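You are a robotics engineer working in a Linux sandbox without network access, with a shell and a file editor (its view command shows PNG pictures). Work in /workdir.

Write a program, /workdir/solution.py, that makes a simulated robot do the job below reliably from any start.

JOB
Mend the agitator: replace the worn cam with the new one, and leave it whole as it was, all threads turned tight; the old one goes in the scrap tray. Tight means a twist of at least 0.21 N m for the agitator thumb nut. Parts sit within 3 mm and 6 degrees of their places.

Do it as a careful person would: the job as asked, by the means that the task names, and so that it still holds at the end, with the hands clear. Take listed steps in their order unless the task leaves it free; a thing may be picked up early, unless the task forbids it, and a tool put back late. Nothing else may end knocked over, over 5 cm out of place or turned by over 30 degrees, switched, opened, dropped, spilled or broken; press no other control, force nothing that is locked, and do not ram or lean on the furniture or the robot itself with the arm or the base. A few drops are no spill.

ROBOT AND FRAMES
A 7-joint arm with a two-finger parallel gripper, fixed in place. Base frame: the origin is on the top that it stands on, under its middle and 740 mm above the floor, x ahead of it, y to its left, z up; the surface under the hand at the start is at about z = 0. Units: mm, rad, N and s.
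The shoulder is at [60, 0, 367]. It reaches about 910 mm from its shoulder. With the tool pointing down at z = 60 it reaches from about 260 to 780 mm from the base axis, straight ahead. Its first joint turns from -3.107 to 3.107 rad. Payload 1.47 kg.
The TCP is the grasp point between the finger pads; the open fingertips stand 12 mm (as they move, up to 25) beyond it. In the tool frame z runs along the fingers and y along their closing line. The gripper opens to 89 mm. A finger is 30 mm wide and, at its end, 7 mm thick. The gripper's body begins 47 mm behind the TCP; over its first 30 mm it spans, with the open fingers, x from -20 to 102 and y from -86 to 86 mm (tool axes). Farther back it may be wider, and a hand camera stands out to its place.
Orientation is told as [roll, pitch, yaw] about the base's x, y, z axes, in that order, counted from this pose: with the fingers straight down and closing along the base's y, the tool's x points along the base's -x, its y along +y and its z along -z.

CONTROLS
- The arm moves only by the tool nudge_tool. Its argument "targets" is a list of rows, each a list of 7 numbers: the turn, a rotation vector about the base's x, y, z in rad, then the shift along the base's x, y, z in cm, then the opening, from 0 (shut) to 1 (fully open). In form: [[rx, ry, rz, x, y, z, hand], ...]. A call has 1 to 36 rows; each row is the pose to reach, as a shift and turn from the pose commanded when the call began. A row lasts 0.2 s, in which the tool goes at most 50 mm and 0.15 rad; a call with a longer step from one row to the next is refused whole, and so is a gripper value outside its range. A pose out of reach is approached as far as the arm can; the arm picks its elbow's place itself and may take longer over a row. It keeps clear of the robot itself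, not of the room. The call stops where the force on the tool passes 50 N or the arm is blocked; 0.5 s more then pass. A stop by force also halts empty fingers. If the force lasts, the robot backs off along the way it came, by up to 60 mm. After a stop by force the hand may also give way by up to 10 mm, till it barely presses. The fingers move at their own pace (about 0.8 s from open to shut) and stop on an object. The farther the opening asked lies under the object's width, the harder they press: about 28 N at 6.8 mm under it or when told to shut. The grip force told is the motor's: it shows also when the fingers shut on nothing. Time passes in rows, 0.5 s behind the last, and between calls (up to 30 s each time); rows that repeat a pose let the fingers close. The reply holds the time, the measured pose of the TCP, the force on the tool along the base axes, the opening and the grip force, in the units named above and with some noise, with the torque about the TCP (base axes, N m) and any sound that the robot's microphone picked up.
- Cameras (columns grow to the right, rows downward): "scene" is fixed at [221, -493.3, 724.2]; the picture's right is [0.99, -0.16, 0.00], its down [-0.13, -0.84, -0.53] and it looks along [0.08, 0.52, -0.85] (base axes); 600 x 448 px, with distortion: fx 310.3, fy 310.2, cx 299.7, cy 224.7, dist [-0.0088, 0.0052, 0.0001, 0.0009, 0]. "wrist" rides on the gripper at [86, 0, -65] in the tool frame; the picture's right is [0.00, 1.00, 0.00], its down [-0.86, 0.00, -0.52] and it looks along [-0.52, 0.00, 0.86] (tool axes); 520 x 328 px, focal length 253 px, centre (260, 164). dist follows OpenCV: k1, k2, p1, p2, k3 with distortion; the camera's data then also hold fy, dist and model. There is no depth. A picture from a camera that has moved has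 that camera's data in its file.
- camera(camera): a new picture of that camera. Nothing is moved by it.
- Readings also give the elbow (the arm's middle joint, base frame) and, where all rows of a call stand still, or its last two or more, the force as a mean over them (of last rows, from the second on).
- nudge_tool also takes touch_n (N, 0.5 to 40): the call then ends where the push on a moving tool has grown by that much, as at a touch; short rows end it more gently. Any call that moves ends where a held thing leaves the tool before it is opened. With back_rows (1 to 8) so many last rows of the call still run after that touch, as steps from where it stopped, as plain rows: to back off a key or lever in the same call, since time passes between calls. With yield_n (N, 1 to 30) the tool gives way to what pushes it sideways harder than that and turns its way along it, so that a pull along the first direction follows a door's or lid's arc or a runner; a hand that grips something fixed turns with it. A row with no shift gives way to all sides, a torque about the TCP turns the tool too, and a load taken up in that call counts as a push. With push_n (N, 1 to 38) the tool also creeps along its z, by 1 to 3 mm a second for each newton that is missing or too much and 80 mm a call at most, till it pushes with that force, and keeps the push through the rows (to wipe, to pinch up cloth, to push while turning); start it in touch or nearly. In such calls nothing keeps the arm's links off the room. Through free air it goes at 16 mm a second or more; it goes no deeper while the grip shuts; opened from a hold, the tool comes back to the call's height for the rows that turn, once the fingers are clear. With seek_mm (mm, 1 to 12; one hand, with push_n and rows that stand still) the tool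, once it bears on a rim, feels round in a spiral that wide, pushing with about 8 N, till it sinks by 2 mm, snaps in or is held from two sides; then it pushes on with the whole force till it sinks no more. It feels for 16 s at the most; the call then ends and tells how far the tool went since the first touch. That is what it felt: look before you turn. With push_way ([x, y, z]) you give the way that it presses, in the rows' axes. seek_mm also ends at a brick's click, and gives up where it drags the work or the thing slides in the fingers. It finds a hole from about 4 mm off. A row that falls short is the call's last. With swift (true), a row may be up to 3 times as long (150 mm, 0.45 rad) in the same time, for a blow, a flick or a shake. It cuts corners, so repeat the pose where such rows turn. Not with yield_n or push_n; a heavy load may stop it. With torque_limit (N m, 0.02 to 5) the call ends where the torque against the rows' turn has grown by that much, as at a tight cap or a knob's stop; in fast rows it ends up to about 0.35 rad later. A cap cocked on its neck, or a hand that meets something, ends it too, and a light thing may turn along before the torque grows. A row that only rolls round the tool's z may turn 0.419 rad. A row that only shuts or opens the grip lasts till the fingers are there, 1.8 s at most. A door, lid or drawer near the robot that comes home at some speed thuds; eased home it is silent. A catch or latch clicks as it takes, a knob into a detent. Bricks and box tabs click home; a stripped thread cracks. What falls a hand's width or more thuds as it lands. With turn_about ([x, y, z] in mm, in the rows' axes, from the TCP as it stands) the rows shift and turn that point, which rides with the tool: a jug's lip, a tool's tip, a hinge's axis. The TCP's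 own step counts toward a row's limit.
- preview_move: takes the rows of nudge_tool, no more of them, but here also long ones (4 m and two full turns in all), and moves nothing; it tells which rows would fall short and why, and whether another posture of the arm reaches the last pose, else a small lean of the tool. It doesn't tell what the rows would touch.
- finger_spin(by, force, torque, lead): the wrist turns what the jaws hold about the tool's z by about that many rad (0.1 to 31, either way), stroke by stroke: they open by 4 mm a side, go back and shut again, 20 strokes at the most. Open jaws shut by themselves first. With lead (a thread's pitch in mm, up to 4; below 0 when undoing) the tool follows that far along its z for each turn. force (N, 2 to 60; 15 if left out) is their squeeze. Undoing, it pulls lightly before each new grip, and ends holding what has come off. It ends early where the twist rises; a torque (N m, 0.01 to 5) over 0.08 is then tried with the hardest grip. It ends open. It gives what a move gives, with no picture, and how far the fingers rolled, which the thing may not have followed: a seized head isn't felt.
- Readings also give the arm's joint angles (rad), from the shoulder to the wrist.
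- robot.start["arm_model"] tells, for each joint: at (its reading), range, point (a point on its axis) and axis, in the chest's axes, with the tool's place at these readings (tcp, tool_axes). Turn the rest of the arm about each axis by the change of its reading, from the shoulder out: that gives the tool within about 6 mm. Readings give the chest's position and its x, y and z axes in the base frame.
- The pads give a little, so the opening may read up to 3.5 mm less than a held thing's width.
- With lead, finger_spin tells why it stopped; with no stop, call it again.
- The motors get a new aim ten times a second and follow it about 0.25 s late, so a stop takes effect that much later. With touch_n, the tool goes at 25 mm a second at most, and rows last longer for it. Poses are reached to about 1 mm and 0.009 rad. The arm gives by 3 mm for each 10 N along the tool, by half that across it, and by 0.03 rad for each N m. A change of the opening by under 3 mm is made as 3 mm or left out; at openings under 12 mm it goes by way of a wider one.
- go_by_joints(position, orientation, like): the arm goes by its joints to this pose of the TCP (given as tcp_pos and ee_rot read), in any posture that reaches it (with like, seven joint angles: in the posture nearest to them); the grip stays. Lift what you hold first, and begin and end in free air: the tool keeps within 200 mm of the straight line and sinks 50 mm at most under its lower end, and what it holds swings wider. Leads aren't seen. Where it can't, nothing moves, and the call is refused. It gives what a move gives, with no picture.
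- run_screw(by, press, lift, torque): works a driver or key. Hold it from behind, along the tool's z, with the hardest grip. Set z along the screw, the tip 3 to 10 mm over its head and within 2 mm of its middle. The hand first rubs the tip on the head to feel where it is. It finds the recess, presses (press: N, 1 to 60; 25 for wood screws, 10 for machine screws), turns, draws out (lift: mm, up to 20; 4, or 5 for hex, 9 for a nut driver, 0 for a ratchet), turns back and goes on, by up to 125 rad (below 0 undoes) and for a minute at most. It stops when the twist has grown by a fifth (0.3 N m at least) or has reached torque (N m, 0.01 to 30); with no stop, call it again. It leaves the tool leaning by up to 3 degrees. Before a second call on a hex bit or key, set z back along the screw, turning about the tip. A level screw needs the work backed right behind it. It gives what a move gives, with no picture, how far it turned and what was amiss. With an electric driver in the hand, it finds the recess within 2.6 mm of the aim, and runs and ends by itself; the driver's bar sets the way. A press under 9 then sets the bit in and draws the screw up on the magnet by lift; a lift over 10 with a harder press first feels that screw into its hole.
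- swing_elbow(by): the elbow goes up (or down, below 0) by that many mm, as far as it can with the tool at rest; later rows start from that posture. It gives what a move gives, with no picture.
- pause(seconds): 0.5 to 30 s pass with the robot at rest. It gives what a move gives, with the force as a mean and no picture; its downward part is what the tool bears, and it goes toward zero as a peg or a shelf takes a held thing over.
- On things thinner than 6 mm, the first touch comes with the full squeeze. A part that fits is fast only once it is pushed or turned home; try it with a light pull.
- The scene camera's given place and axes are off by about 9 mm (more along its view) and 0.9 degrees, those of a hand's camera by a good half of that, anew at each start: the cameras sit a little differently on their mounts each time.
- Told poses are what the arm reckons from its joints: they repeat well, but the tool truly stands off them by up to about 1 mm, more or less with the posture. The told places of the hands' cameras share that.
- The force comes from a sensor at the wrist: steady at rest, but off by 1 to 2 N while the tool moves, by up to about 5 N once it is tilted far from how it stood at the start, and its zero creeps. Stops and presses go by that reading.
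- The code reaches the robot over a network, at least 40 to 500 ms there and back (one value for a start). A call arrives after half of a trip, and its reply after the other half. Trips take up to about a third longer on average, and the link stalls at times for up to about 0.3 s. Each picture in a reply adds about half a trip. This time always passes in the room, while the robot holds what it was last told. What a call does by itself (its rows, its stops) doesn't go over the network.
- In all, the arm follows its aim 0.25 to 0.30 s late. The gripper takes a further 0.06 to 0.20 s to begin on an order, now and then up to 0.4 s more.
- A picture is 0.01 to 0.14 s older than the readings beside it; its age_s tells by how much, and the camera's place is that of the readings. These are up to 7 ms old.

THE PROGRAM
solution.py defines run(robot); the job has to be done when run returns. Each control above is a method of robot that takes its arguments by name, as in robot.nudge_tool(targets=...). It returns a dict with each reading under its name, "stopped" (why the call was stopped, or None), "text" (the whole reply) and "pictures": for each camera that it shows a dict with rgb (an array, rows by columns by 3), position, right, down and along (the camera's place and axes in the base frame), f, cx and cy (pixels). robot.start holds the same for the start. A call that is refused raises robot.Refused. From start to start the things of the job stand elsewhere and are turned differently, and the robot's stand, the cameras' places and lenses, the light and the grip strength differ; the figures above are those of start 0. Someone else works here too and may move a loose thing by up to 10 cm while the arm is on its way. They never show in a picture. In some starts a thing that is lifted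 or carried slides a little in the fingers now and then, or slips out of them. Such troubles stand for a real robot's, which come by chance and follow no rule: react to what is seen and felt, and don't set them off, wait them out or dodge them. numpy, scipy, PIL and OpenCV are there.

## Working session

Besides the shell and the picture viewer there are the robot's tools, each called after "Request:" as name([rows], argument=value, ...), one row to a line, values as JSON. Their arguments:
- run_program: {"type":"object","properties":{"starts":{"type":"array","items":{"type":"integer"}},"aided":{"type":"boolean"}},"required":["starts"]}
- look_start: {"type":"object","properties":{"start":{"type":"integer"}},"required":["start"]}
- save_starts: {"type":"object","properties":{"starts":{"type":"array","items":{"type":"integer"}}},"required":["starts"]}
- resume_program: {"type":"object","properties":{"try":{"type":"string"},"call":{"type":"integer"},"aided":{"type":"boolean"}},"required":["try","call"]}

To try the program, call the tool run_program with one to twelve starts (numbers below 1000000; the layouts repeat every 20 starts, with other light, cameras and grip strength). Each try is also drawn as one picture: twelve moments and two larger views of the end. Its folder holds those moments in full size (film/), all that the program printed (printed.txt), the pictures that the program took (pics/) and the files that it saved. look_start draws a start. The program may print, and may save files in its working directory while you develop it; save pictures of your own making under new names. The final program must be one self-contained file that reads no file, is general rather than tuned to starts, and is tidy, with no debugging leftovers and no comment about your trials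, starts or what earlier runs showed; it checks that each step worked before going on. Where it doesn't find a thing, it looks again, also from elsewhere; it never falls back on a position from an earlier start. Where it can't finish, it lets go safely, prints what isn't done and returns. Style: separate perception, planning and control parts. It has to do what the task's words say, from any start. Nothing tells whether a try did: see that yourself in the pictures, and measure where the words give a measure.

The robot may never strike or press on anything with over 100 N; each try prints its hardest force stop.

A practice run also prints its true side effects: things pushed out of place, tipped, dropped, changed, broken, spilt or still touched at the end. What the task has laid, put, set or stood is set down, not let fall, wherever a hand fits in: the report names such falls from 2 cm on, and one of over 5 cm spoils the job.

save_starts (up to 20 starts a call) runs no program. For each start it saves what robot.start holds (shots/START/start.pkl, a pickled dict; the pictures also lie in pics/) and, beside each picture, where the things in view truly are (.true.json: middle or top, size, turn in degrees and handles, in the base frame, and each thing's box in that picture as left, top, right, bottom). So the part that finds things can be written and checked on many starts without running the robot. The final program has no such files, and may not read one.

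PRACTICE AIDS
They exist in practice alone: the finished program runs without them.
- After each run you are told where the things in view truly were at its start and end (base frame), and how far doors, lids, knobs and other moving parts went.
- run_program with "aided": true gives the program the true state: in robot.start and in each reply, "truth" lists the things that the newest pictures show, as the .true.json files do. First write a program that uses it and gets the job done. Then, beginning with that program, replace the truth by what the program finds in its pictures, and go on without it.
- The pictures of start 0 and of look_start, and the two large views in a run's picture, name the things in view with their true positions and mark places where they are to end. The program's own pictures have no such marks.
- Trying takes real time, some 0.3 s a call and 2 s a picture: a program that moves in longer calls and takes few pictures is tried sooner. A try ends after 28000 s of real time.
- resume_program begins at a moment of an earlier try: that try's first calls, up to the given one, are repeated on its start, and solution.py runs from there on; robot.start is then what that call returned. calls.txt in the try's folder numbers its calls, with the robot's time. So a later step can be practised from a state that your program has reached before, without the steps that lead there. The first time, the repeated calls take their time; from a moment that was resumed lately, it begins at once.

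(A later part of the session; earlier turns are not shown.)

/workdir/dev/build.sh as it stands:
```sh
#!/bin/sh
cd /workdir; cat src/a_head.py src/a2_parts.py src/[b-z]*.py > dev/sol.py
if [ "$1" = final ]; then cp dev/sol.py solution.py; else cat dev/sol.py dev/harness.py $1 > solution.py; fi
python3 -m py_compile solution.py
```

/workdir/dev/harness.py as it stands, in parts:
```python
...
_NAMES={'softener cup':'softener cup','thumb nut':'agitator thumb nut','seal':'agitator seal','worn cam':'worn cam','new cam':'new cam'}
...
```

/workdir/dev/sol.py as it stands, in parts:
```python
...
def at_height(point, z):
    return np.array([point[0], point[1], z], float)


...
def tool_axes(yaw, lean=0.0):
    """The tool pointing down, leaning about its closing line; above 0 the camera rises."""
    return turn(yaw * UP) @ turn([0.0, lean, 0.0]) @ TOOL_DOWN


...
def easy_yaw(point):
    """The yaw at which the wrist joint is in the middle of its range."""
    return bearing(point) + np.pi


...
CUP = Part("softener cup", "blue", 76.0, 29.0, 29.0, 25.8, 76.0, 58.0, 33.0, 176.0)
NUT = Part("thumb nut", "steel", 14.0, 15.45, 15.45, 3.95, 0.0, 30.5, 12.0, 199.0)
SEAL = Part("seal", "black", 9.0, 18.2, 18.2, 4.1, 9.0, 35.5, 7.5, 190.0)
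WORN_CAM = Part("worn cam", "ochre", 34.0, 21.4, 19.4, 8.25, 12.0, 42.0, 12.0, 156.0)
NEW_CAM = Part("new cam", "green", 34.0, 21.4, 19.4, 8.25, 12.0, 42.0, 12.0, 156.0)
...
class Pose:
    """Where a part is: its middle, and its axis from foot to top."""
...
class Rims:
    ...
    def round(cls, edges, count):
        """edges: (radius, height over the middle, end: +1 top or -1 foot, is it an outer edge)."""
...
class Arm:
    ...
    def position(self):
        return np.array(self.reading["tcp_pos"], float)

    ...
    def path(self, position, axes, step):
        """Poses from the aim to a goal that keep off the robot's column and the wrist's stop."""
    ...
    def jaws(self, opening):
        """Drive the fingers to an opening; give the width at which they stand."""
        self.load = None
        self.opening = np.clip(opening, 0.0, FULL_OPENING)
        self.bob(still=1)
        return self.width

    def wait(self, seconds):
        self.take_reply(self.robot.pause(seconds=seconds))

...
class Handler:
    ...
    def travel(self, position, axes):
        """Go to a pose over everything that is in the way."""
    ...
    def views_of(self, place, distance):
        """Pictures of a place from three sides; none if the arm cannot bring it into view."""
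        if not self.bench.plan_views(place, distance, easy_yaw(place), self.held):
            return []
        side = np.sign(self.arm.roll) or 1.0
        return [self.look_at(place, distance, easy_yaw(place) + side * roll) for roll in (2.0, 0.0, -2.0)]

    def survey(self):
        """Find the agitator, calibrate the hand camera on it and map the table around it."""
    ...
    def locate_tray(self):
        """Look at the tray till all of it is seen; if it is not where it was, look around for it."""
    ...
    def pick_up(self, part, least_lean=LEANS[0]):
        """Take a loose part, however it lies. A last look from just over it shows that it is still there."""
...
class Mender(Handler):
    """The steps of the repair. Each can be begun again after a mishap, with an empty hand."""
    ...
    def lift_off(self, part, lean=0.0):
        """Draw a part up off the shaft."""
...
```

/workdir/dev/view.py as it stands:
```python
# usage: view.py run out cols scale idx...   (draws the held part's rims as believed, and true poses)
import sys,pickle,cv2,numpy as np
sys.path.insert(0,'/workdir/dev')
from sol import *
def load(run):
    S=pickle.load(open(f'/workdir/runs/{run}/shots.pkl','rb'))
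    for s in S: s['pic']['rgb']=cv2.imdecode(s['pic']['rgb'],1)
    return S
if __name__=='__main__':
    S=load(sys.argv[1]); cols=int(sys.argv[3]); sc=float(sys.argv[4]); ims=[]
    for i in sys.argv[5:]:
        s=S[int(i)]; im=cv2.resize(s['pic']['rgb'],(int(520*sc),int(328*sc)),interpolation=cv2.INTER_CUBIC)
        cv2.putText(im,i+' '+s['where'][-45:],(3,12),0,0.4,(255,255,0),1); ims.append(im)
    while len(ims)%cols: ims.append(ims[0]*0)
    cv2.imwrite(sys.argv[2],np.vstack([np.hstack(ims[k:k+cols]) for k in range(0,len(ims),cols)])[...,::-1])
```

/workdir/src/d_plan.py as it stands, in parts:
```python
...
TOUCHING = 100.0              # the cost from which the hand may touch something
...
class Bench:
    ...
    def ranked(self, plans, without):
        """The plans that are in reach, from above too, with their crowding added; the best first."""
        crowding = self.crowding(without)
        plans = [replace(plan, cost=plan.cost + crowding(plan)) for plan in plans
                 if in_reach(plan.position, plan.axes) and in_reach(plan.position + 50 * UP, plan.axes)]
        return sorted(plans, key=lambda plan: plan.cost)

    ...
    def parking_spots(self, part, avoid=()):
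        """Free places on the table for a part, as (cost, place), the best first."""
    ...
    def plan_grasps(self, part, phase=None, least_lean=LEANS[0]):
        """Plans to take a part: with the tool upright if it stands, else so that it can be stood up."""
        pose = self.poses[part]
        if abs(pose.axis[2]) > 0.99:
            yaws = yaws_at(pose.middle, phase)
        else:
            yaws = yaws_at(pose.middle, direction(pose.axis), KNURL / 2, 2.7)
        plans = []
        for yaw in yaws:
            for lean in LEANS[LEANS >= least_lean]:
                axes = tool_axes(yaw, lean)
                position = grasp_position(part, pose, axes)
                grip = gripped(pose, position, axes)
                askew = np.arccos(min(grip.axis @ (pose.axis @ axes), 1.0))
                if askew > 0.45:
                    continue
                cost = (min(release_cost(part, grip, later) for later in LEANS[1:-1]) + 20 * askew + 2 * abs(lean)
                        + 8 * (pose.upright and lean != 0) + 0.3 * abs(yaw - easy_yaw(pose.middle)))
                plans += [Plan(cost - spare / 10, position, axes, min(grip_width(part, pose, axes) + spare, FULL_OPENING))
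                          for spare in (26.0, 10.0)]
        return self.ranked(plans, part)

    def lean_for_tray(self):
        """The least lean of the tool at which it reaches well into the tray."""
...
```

```bash
cd /workdir && grep -n -E '^   =|!!!|STOP|scores' runs/021_start4/log.txt | cut -c1-230 | tail -120
```

```text
152:   = fit_pose thumb nut [464.87  14.74 216.25] ax[ 0. -0.  1.] | TRUE [465.0, 15.0, 216.0] y9.0 t0 err [-0.13 -0.26  0.25] 0.0s 
155:   = choose  Plan(c2.0 [560.42 190.61  30.85] yaw-2.78 lean0.00 o42)   0.0s 
160:   = find_in_hand thumb nut [559.67 190.56  49.85] ax[0. 0. 1.] | TRUE [560.0, 191.0, 49.0] y-87.0 t0 err [-0.33 -0.44  0.85] 0.2s 
162:#132 t297.1 remove>park>set_down>lower p[560.6, 190.8, 28.6] y-2.775 F[0.3, 0.4, 0.8] Mz-0.02 w30.5/27.9 q3 0.037 q7 0.035 STOP in row 8: the force on the tool changed by as much as was asked; th
167:   = find_standing thumb nut [560.1  190.54   7.  ] ax[0. 0. 1.] | TRUE [561.0, 191.0, 7.0] y-87.0 t0 err [-0.9  -0.46  0.  ] 0.1s sc0.85
176:   = find_standing seal [464.52  15.48 194.5 ] ax[0. 0. 1.] | TRUE [465.0, 16.0, 195.0] y-135.0 t0 err [-0.48 -0.52 -0.5 ] 0.0s sc0.58
177:   = fit_pose seal [464.17  15.42 194.49] ax[0. 0. 1.] | TRUE [465.0, 16.0, 195.0] y-135.0 t0 err [-0.83 -0.58 -0.51] 0.0s 
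180:   = choose  Plan(c2.1 [635.82 -79.92  30.56] yaw2.69 lean0.00 o47)   0.0s 
185:   = find_in_hand seal [634.98 -80.17  47.4 ] ax[ 0. -0.  1.] | TRUE [636.0, -80.0, 48.0] y-169.0 t0 err [-1.02 -0.17 -0.6 ] 0.3s 
187:#152 t331.9 remove>park>set_down>lower p[635.9, -80.7, 26.1] y2.693 F[0.2, 0.3, 0.5] Mz-0.02 w34.8/28.2 q3 -0.115 q7 0.206 STOP in row 10: the force on the tool changed by as much as was asked; t
192:   = find_standing seal [635.86 -80.27   4.5 ] ax[0. 0. 1.] | TRUE [636.0, -80.0, 5.0] y-169.0 t0 err [-0.14 -0.27 -0.5 ] 0.1s sc0.88
194:   = choose  Plan(c0.9 [666.07 237.22 312.12] yaw-2.77 lean0.30 o89)   0.0s 
199:   = find_tray  ([720.1  257.65] 69, True)   0.0s 
200:   = lean_for_tray  0.000   0.0s 
211:   = find_standing worn cam [463.92  15.47 173.  ] ax[0. 0. 1.] | TRUE [465.0, 16.0, 173.0] y-135.0 t0 err [-1.08 -0.53  0.  ] 0.0s sc0.53
212:   = fit_pose worn cam [463.77  15.28 172.95] ax[-0. -0.  1.] | TRUE [465.0, 16.0, 173.0] y-135.0 t0 err [-1.23 -0.72 -0.05] 0.0s 
216:   = find_in_hand worn cam [463.47  14.88 243.75] ax[-0. -0.  1.] | TRUE [465.0, 15.0, 244.0] y-135.0 t0 err [-1.53 -0.12 -0.25] 0.3s 
217:   = dog_turn  -0.760   0.0s 
219:   = choose  Plan(c0.1 [721.06 258.16  54.25] yaw-2.77 lean0.00 o54)   0.0s 
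224:   = find_in_hand worn cam [720.39 258.37  64.35] ax[ 0. -0.  1.] | TRUE [721.0, 259.0, 65.0] y-122.0 t0 err [-0.61 -0.63 -0.65] 0.3s 
226:#181 t378.3 scrap_worn_cam>set_down>lower p[721.9, 258.9, 50.2] y-2.77 F[-0.3, 0.1, 0.8] Mz-0.02 w42.1/28.0 q3 0.068 q7 0.028 STOP in row 11: the force on the tool changed by as much as was asked; t
230:   = choose  Plan(c0.0 [695.89 248.63 138.33] yaw-2.77 lean0.00 o89)   0.0s 
235:   = find_standing worn cam [720.73 258.53  21.  ] ax[0. 0. 1.] | TRUE [721.0, 259.0, 21.0] y-122.0 t0 err [-0.27 -0.47  0.  ] 0.1s sc0.96
237:   = choose  Plan(c0.9 [667.55 237.14 312.12] yaw-2.77 lean0.30 o89)   0.0s 
241:   = find_tray  ([720.42 257.36] 69, True)   0.0s 
243:   = choose  Plan(c0.0 [ 282.15 -140.19  134.33] yaw2.58 lean0.00 o89)   0.0s 
248:   = find_standing new cam [ 308.57 -145.93   17.  ] ax[0. 0. 1.] | TRUE [309.0, -147.0, 17.0] y-114.0 t0 err [-0.43  1.07  0.  ] 0.1s sc0.97
250:   = choose  Plan(c-2.6 [ 308.57 -145.93   45.67] yaw2.61 lean0.00 o68)   0.0s 
255:   = find_standing new cam [ 307.82 -145.93   17.  ] ax[0. 0. 1.] | TRUE [309.0, -147.0, 17.0] y-114.0 t0 err [-1.18  1.07  0.  ] 0.0s sc0.93
256:   = fit_pose new cam [ 308.52 -146.13   17.6 ] ax[-0.  0.  1.] | TRUE [309.0, -147.0, 17.0] y-114.0 t0 err [-0.48  0.87  0.6 ] 0.0s 
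262:   = find_standing new cam [ 308.3  -146.05   17.6 ] ax[0. 0. 1.] | TRUE [309.0, -146.0, 17.0] y-114.0 t0 err [-0.7  -0.05  0.6 ] 0.0s sc0.86
263:   = fit_pose new cam [ 308.3  -145.86   17.54] ax[-0. -0.  1.] | TRUE [309.0, -146.0, 17.0] y-114.0 t0 err [-0.7   0.14  0.54] 0.0s 
267:   = find_in_hand new cam [ 308.23 -146.11   37.64] ax[-0. -0.  1.] | TRUE [309.0, -146.0, 38.0] y-114.0 t0 err [-0.77 -0.11 -0.36] 0.3s 
268:   = dog_turn  -0.409   0.0s 
273:   = find_in_hand new cam [465.12  15.87 246.04] ax[-0.01 -0.    1.  ] | TRUE [466.0, 16.0, 246.0] y-44.0 t0 err [-0.88 -0.13  0.04] 0.3s 
278:#219 t440.6 slide_on>lower p[464.8, 15.4, 202.5] y-2.454 F[-0.3, 0.1, 0.7] Mz-0.01 w42.9/27.6 q3 -0.4 q7 -0.634 STOP in row 21: the force on the tool changed by as much as was asked; t
283:   = find_standing new cam [464.58  15.23 173.  ] ax[0. 0. 1.] | TRUE [466.0, 16.0, 173.0] y-38.0 t0 err [-1.42 -0.77  0.  ] 0.0s sc0.58
285:   = choose  Plan(c0.0 [608.15 -66.94 109.96] yaw2.69 lean0.00 o89)   0.0s 
291:   = find_standing seal [635.55 -80.27   4.5 ] ax[0. 0. 1.] | TRUE [636.0, -80.0, 5.0] y-169.0 t0 err [-0.45 -0.27 -0.5 ] 0.2s sc0.89
293:   = choose  Plan(c-2.5 [635.55 -80.27  25.8 ] yaw2.69 lean0.00 o62)   0.0s 
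299:   = find_standing seal [635.65 -80.37   4.5 ] ax[0. 0. 1.] | TRUE [636.0, -80.0, 5.0] y-169.0 t0 err [-0.35 -0.37 -0.5 ] 0.0s sc0.91
300:   = fit_pose seal [636.04 -80.48   5.27] ax[ 0. -0.  1.] | TRUE [636.0, -80.0, 5.0] y-169.0 t0 err [ 0.04 -0.48  0.27] 0.0s 
311:   = find_standing seal [635.85 -80.54   5.27] ax[0. 0. 1.] | TRUE [636.0, -80.0, 5.0] y-169.0 t0 err [-0.15 -0.54  0.27] 0.0s sc0.78
312:   = fit_pose seal [636.13 -80.17   5.25] ax[-0.  0.  1.] | TRUE [636.0, -80.0, 5.0] y-169.0 t0 err [ 0.13 -0.17  0.25] 0.0s 
318:   = find_in_hand seal [465.24  15.76 233.16] ax[ 0.01 -0.    1.  ] | TRUE [466.0, 16.0, 233.0] y-135.0 t0 err [-0.76 -0.24  0.16] 0.3s 
321:#253 t485.6 slide_on>lower p[466.2, 15.4, 231.9] y-2.993 F[-0.3, 0.0, 0.4] Mz-0.01 w34.8/28.2 q3 -0.354 q7 -0.079 STOP in row 8: the force on the tool changed by as much as was asked; th
325:#257 t508.0 slide_on>lower p[465.0, 15.9, 217.1] y-2.988 F[-0.2, -0.2, 1.0] Mz0.0 w34.8/28.2 q3 -0.333 q7 -0.08 STOP in row 4: the force on the tool changed by as much as was asked; th
330:   = find_standing seal [464.49  15.6  194.5 ] ax[0. 0. 1.] | TRUE [465.0, 16.0, 195.0] y-135.0 t0 err [-0.51 -0.4  -0.5 ] 0.0s sc0.73
332:   = choose  Plan(c0.0 [532.12 179.8  114.83] yaw-2.77 lean0.00 o89)   0.0s 
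338:   = find_standing thumb nut [560.55 190.69   7.  ] ax[0. 0. 1.] | TRUE [561.0, 191.0, 7.0] y-87.0 t0 err [-0.45 -0.31  0.  ] 0.3s sc0.97
340:   = choose  Plan(c-2.6 [560.55 190.69  26.64] yaw-2.77 lean0.00 o56)   0.0s 
346:   = find_standing thumb nut [559.98 190.11   7.  ] ax[0. 0. 1.] | TRUE [561.0, 191.0, 7.0] y-87.0 t0 err [-1.02 -0.89  0.  ] 0.0s sc0.81
347:   = fit_pose thumb nut [560.05 190.56   6.84] ax[-0.  0.  1.] | TRUE [561.0, 191.0, 7.0] y-87.0 t0 err [-0.95 -0.44 -0.16] 0.0s 
353:   = find_standing thumb nut [559.36 190.19   6.84] ax[0. 0. 1.] | TRUE [561.0, 191.0, 7.0] y-87.0 t0 err [-1.64 -0.81 -0.16] 0.0s sc0.83
354:   = fit_pose thumb nut [559.49 190.2    6.8 ] ax[-0. -0.  1.] | TRUE [561.0, 191.0, 7.0] y-87.0 t0 err [-1.51 -0.8  -0.2 ] 0.0s 
356:#280 t537.3 screw_nut>start_nut>hold_over_shaft>travel>move p[558.6, 189.9, 213.8] y-2.77 F[-0.3, 0.3, -0.2] Mz0.0 w18.9/0.0 q3 -0.147 q7 -0.049 STOP in row 5: the held thing left the tool; the commanded pose is now t heard: t
357:!!! TROUBLE Trouble a part slipped out of the fingers screw_nut>start_nut>hold_over_shaft>travel>move>take_reply
362:   = choose  Plan(c0.0 [513.61 234.31 390.82] yaw-0.78 lean0.00 o89)   0.0s 
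367:   = choose  Plan(c0.0 [618.06 212.36 390.82] yaw-2.78 lean0.00 o89)   0.0s 
372:   = choose  Plan(c0.0 [554.63 126.52 390.82] yaw1.51 lean0.00 o89)   0.0s 
376:   = likely_places thumb nut ([ 669.84 -289.51   11.2 ], [1214.84  275.49   11.2 ], [ 534.84 -194.51   11.2 ], [389.84  55.49  35.82]) | TRUE [558.0, 207.0, 7.0] y-100.0 t0  0.0s 
378:   = choose  Plan(c2.7 [ 646.71 -308.93  301.36] yaw0.70 lean0.00 o89)   0.0s 
385:   = choose  Plan(c3.6 [ 618.44 -265.11  297.33] yaw2.70 lean0.30 o89)   0.0s 
392:   = choose  Plan(c2.7 [ 670.26 -259.31  301.36] yaw-1.58 lean0.00 o89)   0.0s 
398:   = fit_pose thumb nut [ 662.69 -321.03   -8.03] ax[-0.79  0.6  -0.11]   0.0s 
399:   scores (array([1.], dtype=float32), array([0.43]))
400:   = find_anyhow thumb nut [ 662.69 -321.03   -8.03] ax[-0.79  0.6  -0.11]   1.0s 
402:   = choose  Plan(c2.7 [ 664.51 -290.88  282.13] yaw-1.63 lean0.00 o89)   0.0s 
410:   = choose  Plan(c4.6 [ 667.96 -291.29  282.13] yaw-1.75 lean0.00 o89)   0.1s 
421:   = choose  Plan(c11.8 [ 659.96 -206.46  260.25] yaw-1.55 lean-0.30 o89)   0.3s 
427:   = fit_pose thumb nut [ 667.02 -317.5    -6.21] ax[-0.8   0.54 -0.25]   0.0s 
428:   scores (array([1.], dtype=float32), array([0.44]))
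429:   = find_anyhow thumb nut [ 667.02 -317.5    -6.21] ax[-0.8   0.54 -0.25]   1.0s 
431:   = choose  Plan(c1712.4 [ 671.18 -311.39   30.33] yaw-2.17 lean-0.40 o40)   0.0s 
434:#340 t617.8 screw_nut>start_nut>fetch>pick_up>go_over>travel>move p[669.1, -310.0, 253.8] y-2.164 F[0.0, 0.1, 1.3] Mz0.0 w40.0/0.0 q3 -0.005 q7 -1.274 STOP in row 2: the force on the tool passed its limit at 317 N (the read
435:!!! TROUBLE Trouble the arm was stopped stopped in row 2: the force on the tool passed its limit at 317 N (the readings are from after the stop); the commanded pose is now the measured one screw_nut>start_nut>fetch>pick_up>go_
440:   = choose  Plan(c2.7 [ 668.61 -287.33  283.95] yaw-1.62 lean0.00 o89)   0.0s 
448:   = choose  Plan(c4.6 [ 672.06 -287.72  283.95] yaw-1.74 lean0.00 o89)   0.1s 
458:   = choose  Plan(c6.1 [ 699.   -207.44  262.06] yaw-1.85 lean-0.30 o89)   0.2s 
464:   = fit_pose thumb nut [ 627.86 -351.35   17.81] ax[-0.77  0.63 -0.06]   0.0s 
465:   scores (array([1.], dtype=float32), array([0.67]))
466:   = find_anyhow thumb nut [ 627.86 -351.35   17.81] ax[-0.77  0.63 -0.06]   0.9s 
468:   = choose  Plan(c2096.1 [ 634.64 -343.06   33.46] yaw-2.26 lean-0.60 o40)   0.0s 
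472:#370 t654.3 screw_nut>start_nut>fetch>pick_up>reach_round>settle>move p[634.3, -342.5, 256.4] y-2.257 F[-0.1, 0.3, 0.5] Mz0.02 w42.1/0.3 q3 -0.031 q7 -1.173 STOP in row 1: the held thing left the tool; the commanded pose is no
473:!!! TROUBLE Trouble the arm was stopped stopped in row 1: the held thing left the tool; the commanded pose is now the measured one screw_nut>start_nut>fetch>pick_up>reach_round>settle>move
478:   = choose  Plan(c2.7 [ 631.63 -321.38  307.97] yaw-1.70 lean0.00 o89)   0.0s 
485:   = choose  Plan(c3.6 [ 579.48 -321.41  303.94] yaw2.59 lean0.30 o89)   0.0s 
492:   = choose  Plan(c2.7 [ 602.73 -368.09  307.97] yaw0.59 lean0.00 o89)   0.0s 
498:   = fit_pose thumb nut [ 604.28 -325.1     4.91] ax[ 0.74 -0.66  0.1 ] | TRUE [558.0, 207.0, 7.0] y-100.0 t0 err [  46.28 -532.1    -2.09] 0.0s 
499:   scores (array([1.], dtype=float32), array([0.66]))
500:   = find_anyhow thumb nut [ 604.28 -325.1     4.91] ax[ 0.74 -0.66  0.1 ] | TRUE [558.0, 207.0, 7.0] y-100.0 t0 err [  46.28 -532.1    -2.09] 0.9s 
502:   = choose  Plan(c2458.5 [ 612.12 -320.49   30.6 ] yaw-2.61 lean-0.50 o40)   0.0s 
505:!!! TROUBLE Trouble a place is out of the arm's reach screw_nut>start_nut>fetch>pick_up>go_over>travel
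510:   = choose  Plan(c2.7 [ 579.41 -342.24  295.07] yaw0.60 lean0.00 o89)   0.0s 
516:   = choose  Plan(c2.7 [ 630.21 -340.59  295.07] yaw2.60 lean0.00 o89)   0.0s 
523:   = choose  Plan(c2.7 [ 607.58 -295.08  295.07] yaw-1.68 lean0.00 o89)   0.0s 
529:   = fit_pose thumb nut [ 611.55 -353.51   26.99] ax[ 0.74 -0.64  0.23]   0.0s 
530:   scores (array([0.95], dtype=float32), array([0.55]))
531:   = find_anyhow thumb nut [ 611.55 -353.51   26.99] ax[ 0.74 -0.64  0.23]   0.9s 
533:   = choose  Plan(c2328.3 [ 617.87 -349.69   44.46] yaw-2.60 lean-0.40 o40)   0.0s 
538:#420 t736.1 screw_nut>start_nut>fetch>pick_up>reach_round>settle p[626.5, -355.7, 227.6] y-2.629 F[-0.9, 1.4, 1.3] Mz0.05 w40.0/0.1 q3 0.096 q7 -0.89 STOP in row 1: the arm was blocked (hand on something outside); the comm
543:!!! TROUBLE Trouble the arm does not reach its aim screw_nut>start_nut>fetch>pick_up>reach_round>settle
551:   = choose  Plan(c2.7 [ 615.79 -323.61  317.15] yaw-1.71 lean0.00 o89)   0.0s 
557:   = choose  Plan(c3.6 [ 563.65 -322.81  313.12] yaw2.57 lean0.30 o89)   0.0s 
563:   = choose  Plan(c2.7 [ 586.15 -369.85  317.15] yaw0.57 lean0.00 o89)   0.0s 
568:   = fit_pose thumb nut [ 644.29 -339.97   28.23] ax[ 0.73 -0.67  0.07] | TRUE [558.0, 207.0, 7.0] y-100.0 t0 err [  86.29 -546.97   21.23] 0.0s 
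569:   scores (array([1.], dtype=float32), array([0.47]))
570:   = find_anyhow thumb nut [ 644.29 -339.97   28.23] ax[ 0.73 -0.67  0.07] | TRUE [558.0, 207.0, 7.0] y-100.0 t0 err [  86.29 -546.97   21.23] 0.9s 
579:   = choose  Plan(c2083.3 [ 648.74 -330.24   43.88] yaw1.14 lean0.60 o40)   0.3s 
586:#460 t793.5 screw_nut>start_nut>fetch>pick_up>reach_round>lower p[648.9, -330.0, 226.5] y1.141 F[-1.2, 1.5, 1.1] Mz0.07 w40.0/0.1 q3 -0.36 q7 1.777 STOP in row 31: the force on the tool changed by as much as was asked; t
589:   = choose  Plan(c2.7 [ 619.61 -357.39  318.39] yaw0.61 lean0.00 o89)   0.0s 
595:   = choose  Plan(c3.6 [ 595.11 -311.36  314.35] yaw2.61 lean0.30 o89)   0.0s 
600:   = choose  Plan(c2.7 [ 647.24 -309.92  318.39] yaw-1.67 lean0.00 o89)   0.0s 
604:   = fit_pose thumb nut [ 657.52 -368.8    43.28] ax[ 0.6  -0.77  0.21]   0.0s 
605:   scores (array([1.], dtype=float32), array([0.59]))
606:   = find_anyhow thumb nut [ 657.52 -368.8    43.28] ax[ 0.6  -0.77  0.21]   1.0s 
608:   = choose  Plan(c1725.0 [ 660.66 -364.16   61.4 ] yaw-2.16 lean-0.30 o24)   0.0s 
610:#477 t821.2 screw_nut>start_nut>fetch>pick_up>go_over>travel>move p[659.3, -362.5, 222.4] y-2.168 F[-2.0, 1.5, 3.5] Mz0.01 w23.5/0.2 q3 0.124 q7 -1.325 STOP in row 3: the force on the tool passed its limit at 50 N (the readi
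611:!!! TROUBLE Trouble the arm was stopped stopped in row 3: the force on the tool passed its limit at 50 N (the readings are from after the stop); the commanded pose is now the measured one screw_nut>start_nut>fetch>pick_up>go_o
612:!!! TROUBLE Trouble the arm was stopped stopped in row 3: the force on the tool passed its limit at 50 N (the readings are from after the stop); the commanded pose is now the measured one 
```

View /workdir/runs/021_start4/film.png

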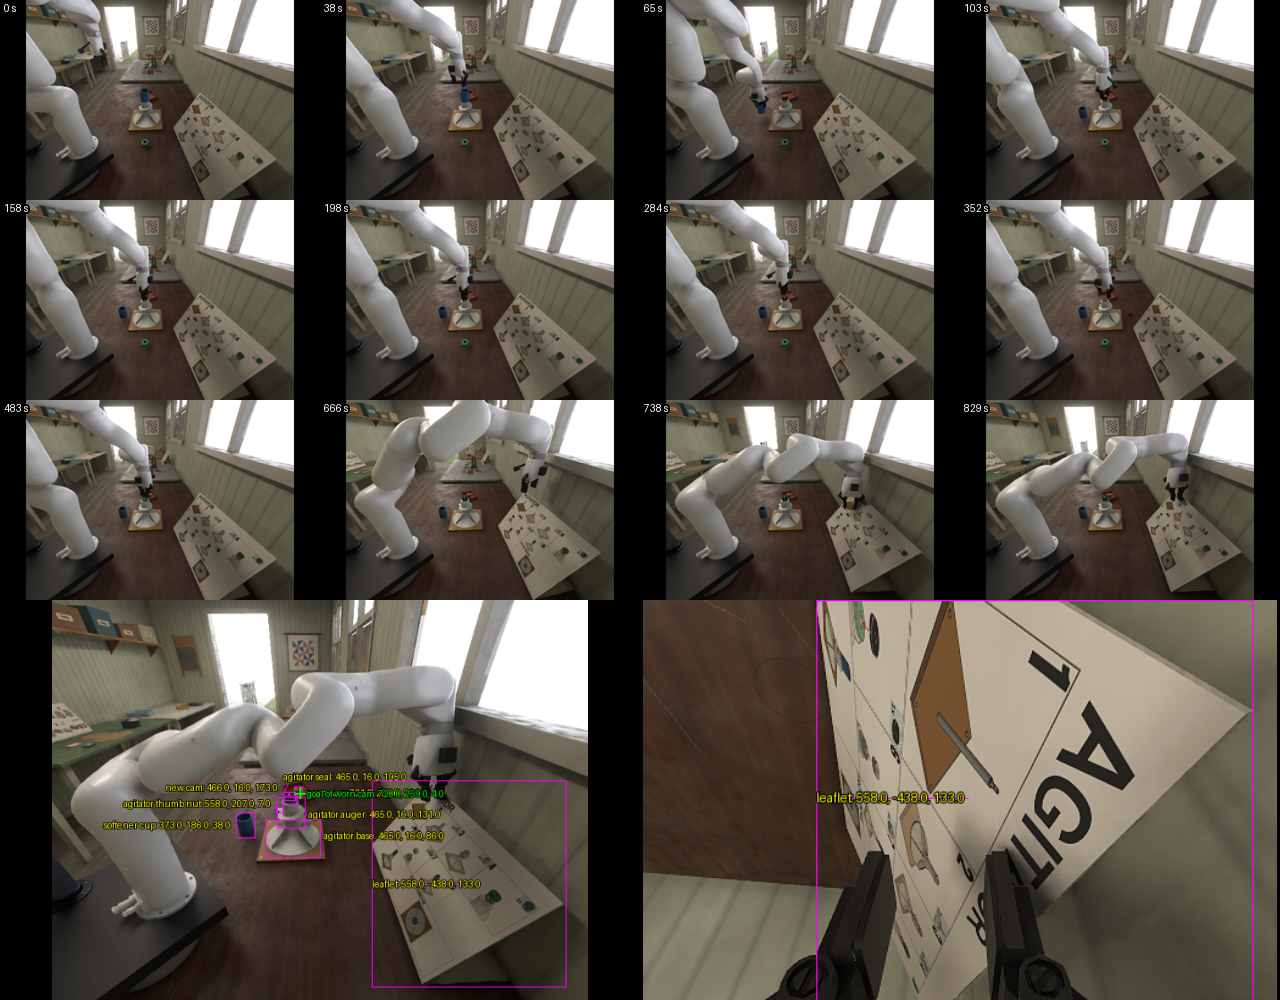

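```bash
cd /workdir && grep -n 'PIC' runs/021_start4/log.txt | sed -n 34,44p; python3 dev/view.py 021_start4 dev/v.png 2 1.3 39 40 41 42
```

```text
329:#261 PIC 33 slide_on>see_seated>look
337:#267 PIC 34 screw_nut>start_nut>fetch>pick_up>locate>look_at>look
345:#273 PIC 35 screw_nut>start_nut>fetch>pick_up>look
352:#278 PIC 36 screw_nut>start_nut>fetch>pick_up>close_on>note_grip>look
365:#287 PIC 37 locate>search>views_of>look_at>look
370:#291 PIC 38 locate>search>views_of>look_at>look
375:#295 PIC 39 locate>search>views_of>look_at>look
383:#301 PIC 40 locate>search>inspect>views_of>look_at>look
390:#307 PIC 41 locate>search>inspect>views_of>look_at>look
397:#313 PIC 42 locate>search>inspect>views_of>look_at>look
407:#319 PIC 43 screw_nut>start_nut>fetch>pick_up>locate>inspect>views_of>look_at>look
```

View /workdir/dev/v.png

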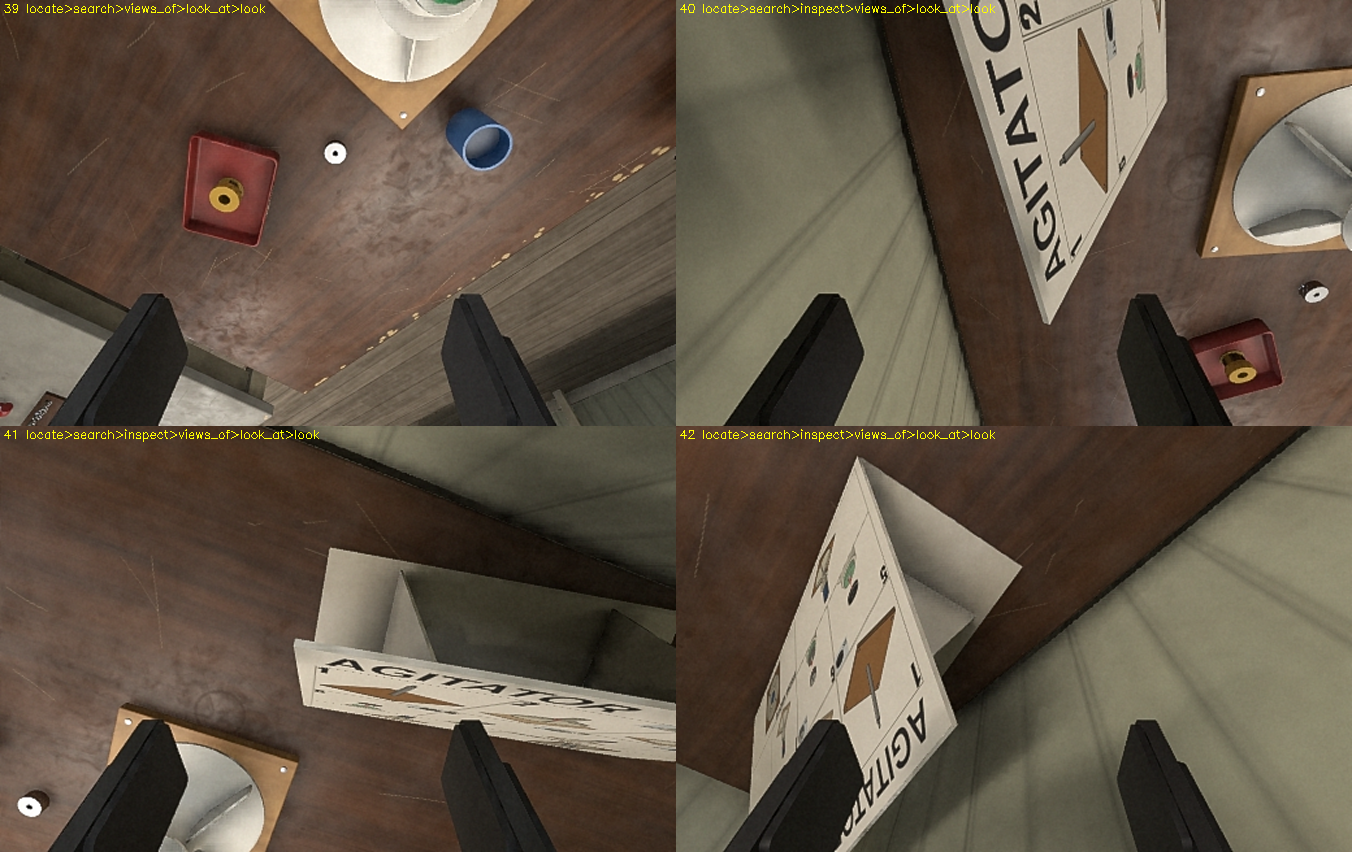

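```bash
cd /workdir && python3 - <<'E'
import sys; sys.path.insert(0,'dev')
from view import *
S=load('018_start10')
for t in S[-1]['truth']: print(t)
E
cat dev/x2.py | head -60; cp runs/021_start4/map.png dev/v.png
```

```text
{'name': 'agitator base', 'centre': [409.0, 41.0, 86.0], 'size': [200.0, 190.0, 140.0], 'yaw': -45.0, 'tilt': 0, 'foot_top_z': [16.0, 156.0]}
{'name': 'agitator auger', 'centre': [409.0, 41.0, 131.0], 'size': [96.0, 96.0, 90.0], 'yaw': -45.0, 'tilt': 0, 'foot_top_z': [86.0, 176.0]}
{'name': 'new cam', 'centre': [409.0, 41.0, 173.0], 'size': [44.0, 42.0, 34.0], 'yaw': -52.0, 'tilt': 0, 'foot_top_z': [156.0, 190.0]}
{'name': 'softener cup', 'centre': [514.0, 264.0, 29.0], 'size': [58.0, 58.0, 76.0], 'yaw': 40.0, 'tilt': 90, 'foot_top_z': [-12.0, 70.0]}
{'name': 'scrap', 'top': [221.0, 271.0, 4.0], 'size': [154.0, 114.0], 'yaw': -51.0}
{'name': 'scrap tray', 'centre': [221.0, 271.0, 15.0], 'size': [160.0, 120.0, 30.0], 'yaw': -51.0, 'tilt': 0, 'foot_top_z': [0.0, 30.0]}
{'name': 'leaflet', 'centre': [819.0, -62.0, 133.0], 'size': [420.0, 193.0, 265.0], 'yaw': -46.0, 'tilt': 0, 'foot_top_z': [0.0, 265.0]}
def _run(robot):
    m=Mender(robot); arm=m.arm
    robot.pause(seconds=3); m.look()
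    t=_truth(CUP); print(t); c=np.array(t['centre'])
    arm.move(at_height(arm.aim,320))
    r=robot.preview_move(targets=[[0,0,0,-30,-10,0,1],[0,0,0,-32,-15,-25,1],[0,0,0,40,0,-25,1]]); print({k:v for k,v in r.items() if k!='truth'})
    r=robot.preview_move(targets=[[0,0,0,1,0,0,1]]); print({k:v for k,v in r.items() if k!='truth'})
    for roll in (-2.6,-1.8,-1.0,-0.2,0.6,1.4,2.2,2.9):
        axes=tool_axes(easy_yaw(c)+roll,-0.35)
        arm.move(c+70*UP+45*heading(easy_yaw(c)+roll)+200*UP,axes)
        cam=arm.position+axes@CAMERA_IN_TOOL
        if gap(cam,(409,41))>150:
            arm.rise(-200); m.look(); arm.rise(200)
        print(roll,arm.reading['joint angles'])
```

View /workdir/dev/m_w.png

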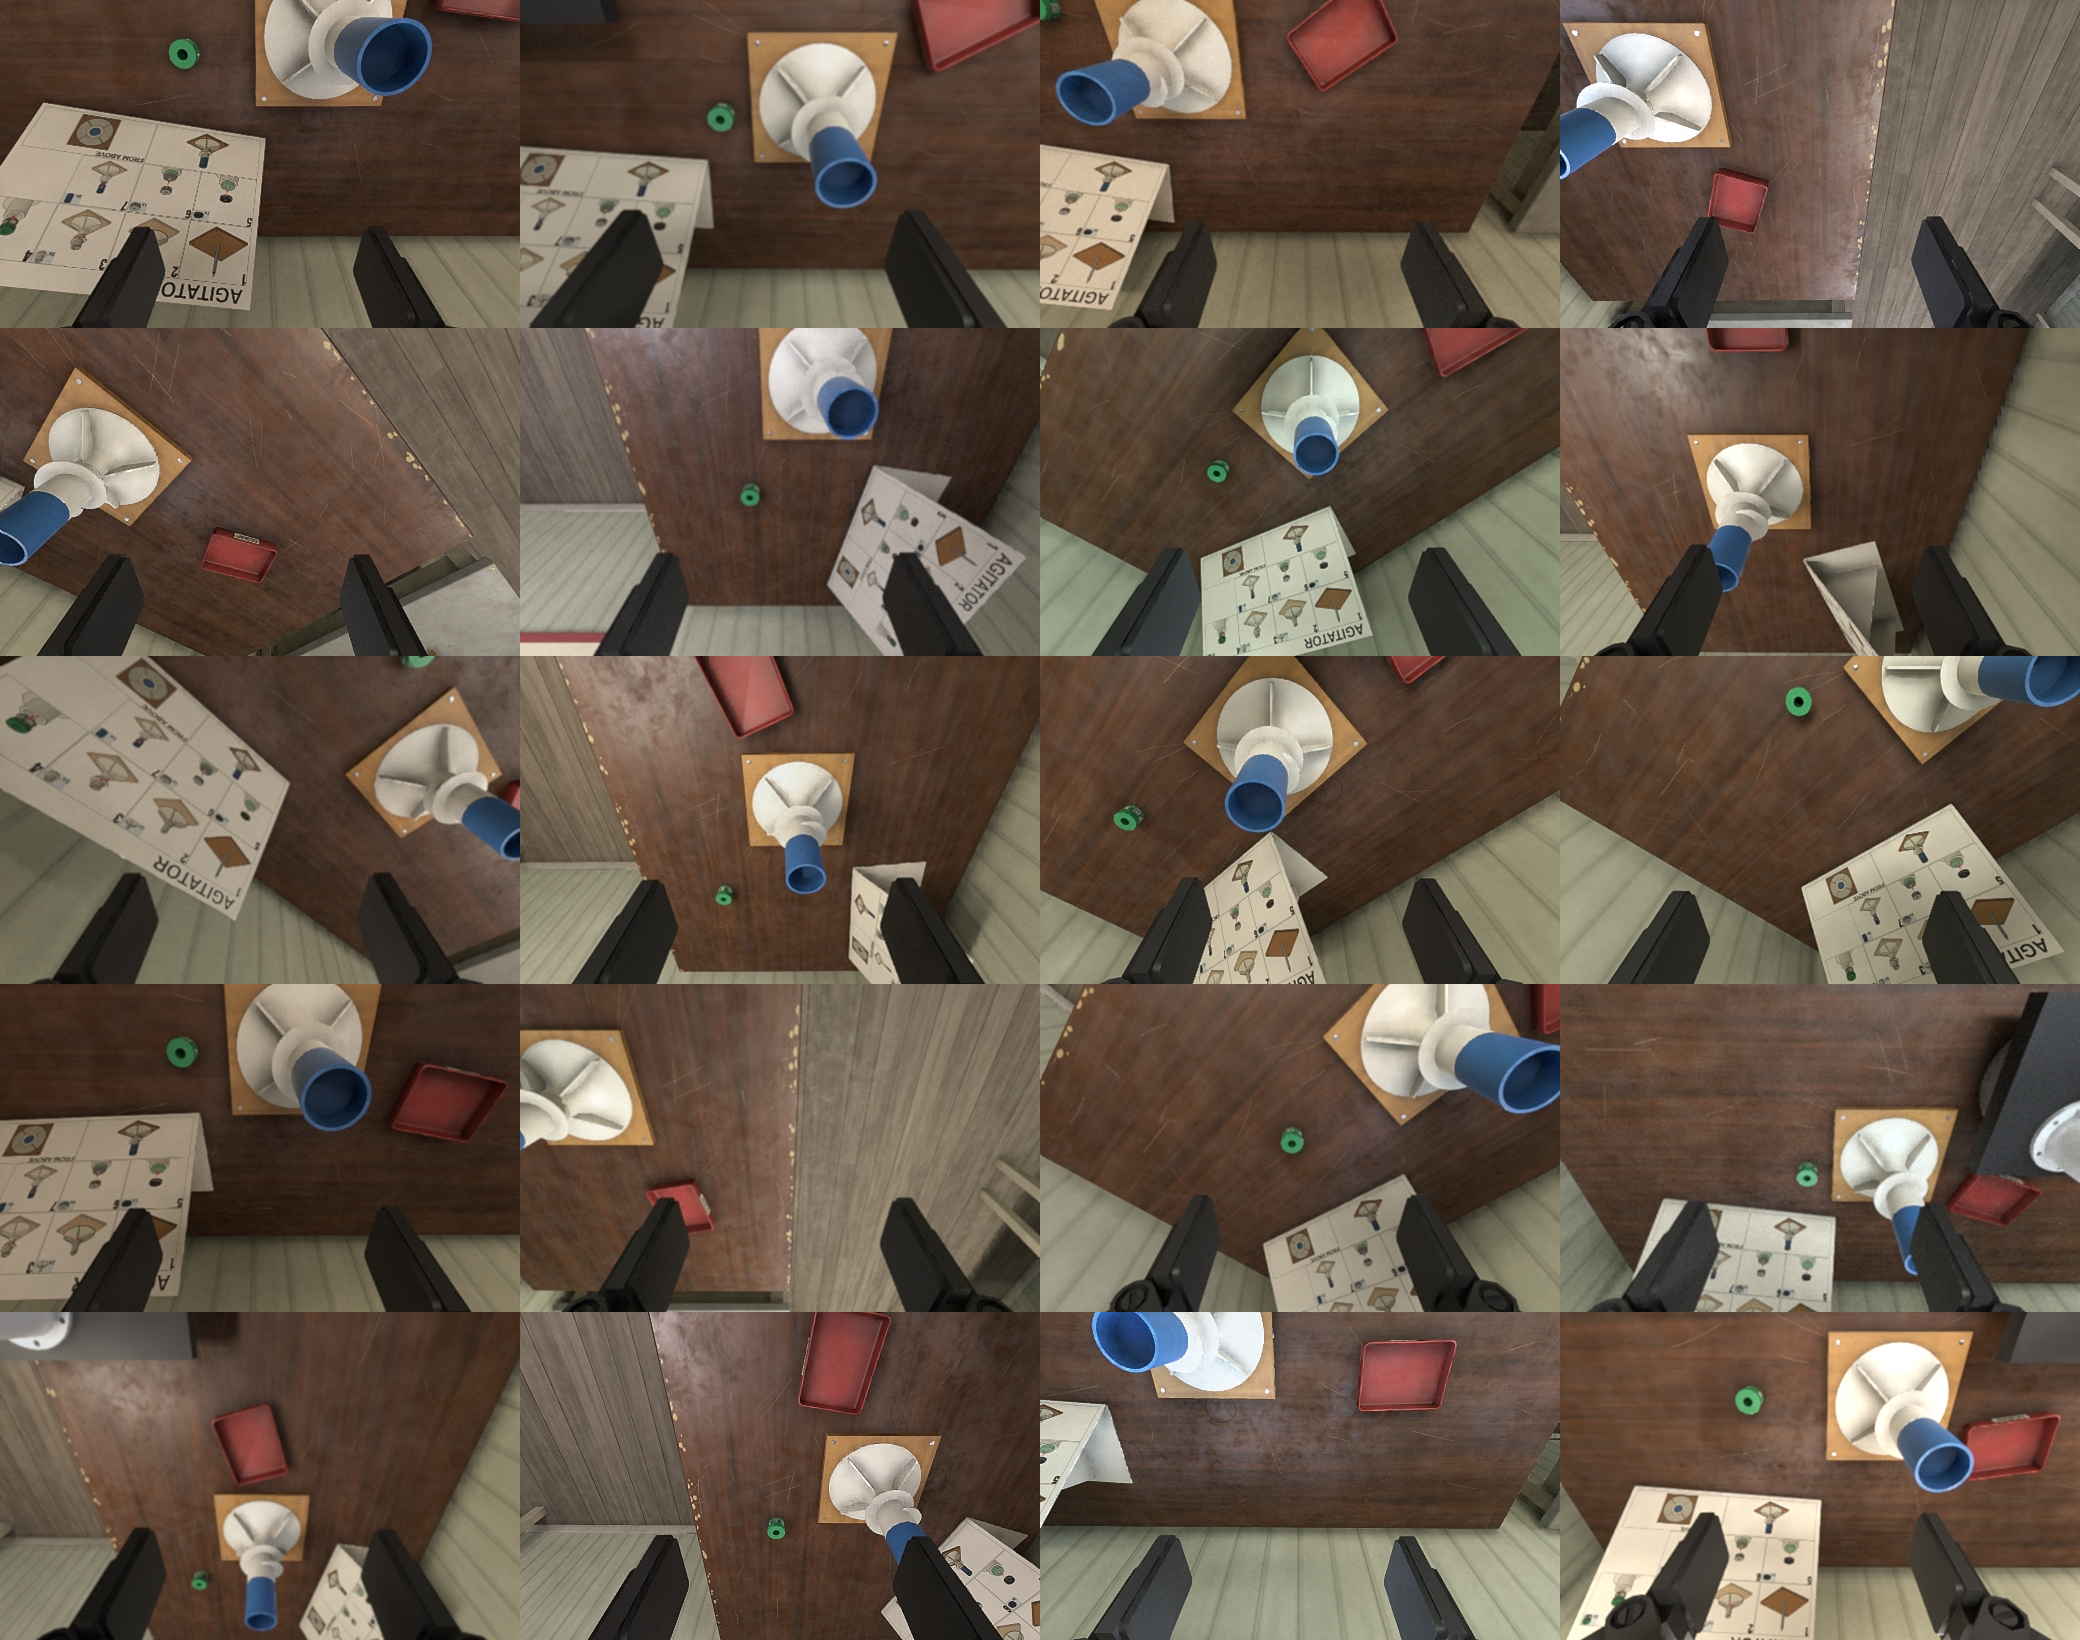

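```bash
cd /workdir && cat > dev/x5.py <<'E'
def _run(robot):
    m=Mender(robot); arm=m.arm
    rng=np.random.default_rng(int(abs(arm.position[0]*10)))
    m.survey(); m.locate_tray(); b=m.bench
    groups=[]
    for part in (CUP,NUT,SEAL,WORN_CAM,NEW_CAM):
      try:
        if part is NEW_CAM: m.pick_up(part)
        else: m.lift_off(part)
        spot=b.parking_spots(part)[rng.integers(4)][1]
        where=m.axis+(spot-m.axis)*rng.uniform(0.25,1.0)
        m.travel(at_height(where,max(arm.aim[2],270)),tool_axes(easy_yaw(where)+rng.uniform(-.5,.5),rng.uniform(-.3,.3)))
        m.held=None; arm.jaws(89); arm.wait(3.0); b.poses.pop(part)
        n0=len(_SHOTS); m.views_of(at_height(where,0),480.0); n1=len(_SHOTS)
        ts=[t for s in _SHOTS[n0:] for t in s['truth'] if t['name']==_NAMES[part.name]]
        g=dict(part=part.name,where=where,far=list(range(n0,n1)),near=[],truth=ts[-1] if ts else None,poses={p.name:(q.middle,q.axis) for p,q in b.poses.items()})
        groups.append(g)
        if ts:
            c=np.array(ts[-1]['centre'])
            m.views_of(c+rng.normal(size=3)*3,170.0+part.height); g['near']=list(range(n1,len(_SHOTS)))
            b.poses[part]=Pose(c)
        print(part.name,np.round(where[:2]),ts and (ts[-1]['centre'],ts[-1]['tilt']),end='; ')
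      except Trouble as e: print(e); break
    _pk.dump(dict(groups=groups,board=(b.board.middle,b.board.yaw),tray=(b.tray.middle,b.tray.yaw),table=b.table),open('groups.pkl','wb'))
E
python3 - <<'E'
import re
s=open('/workdir/src/d_plan.py').read()
s=s.replace("""        return self.ranked(plans, part)

    def lean""","""        return [plan for plan in self.ranked(plans, part) if plan.cost < 3 * TOUCHING]

    def lean""")
open('/workdir/src/d_plan.py','w').write(s)
E
dev/build.sh dev/x5.py
```

```text
(no output)
```

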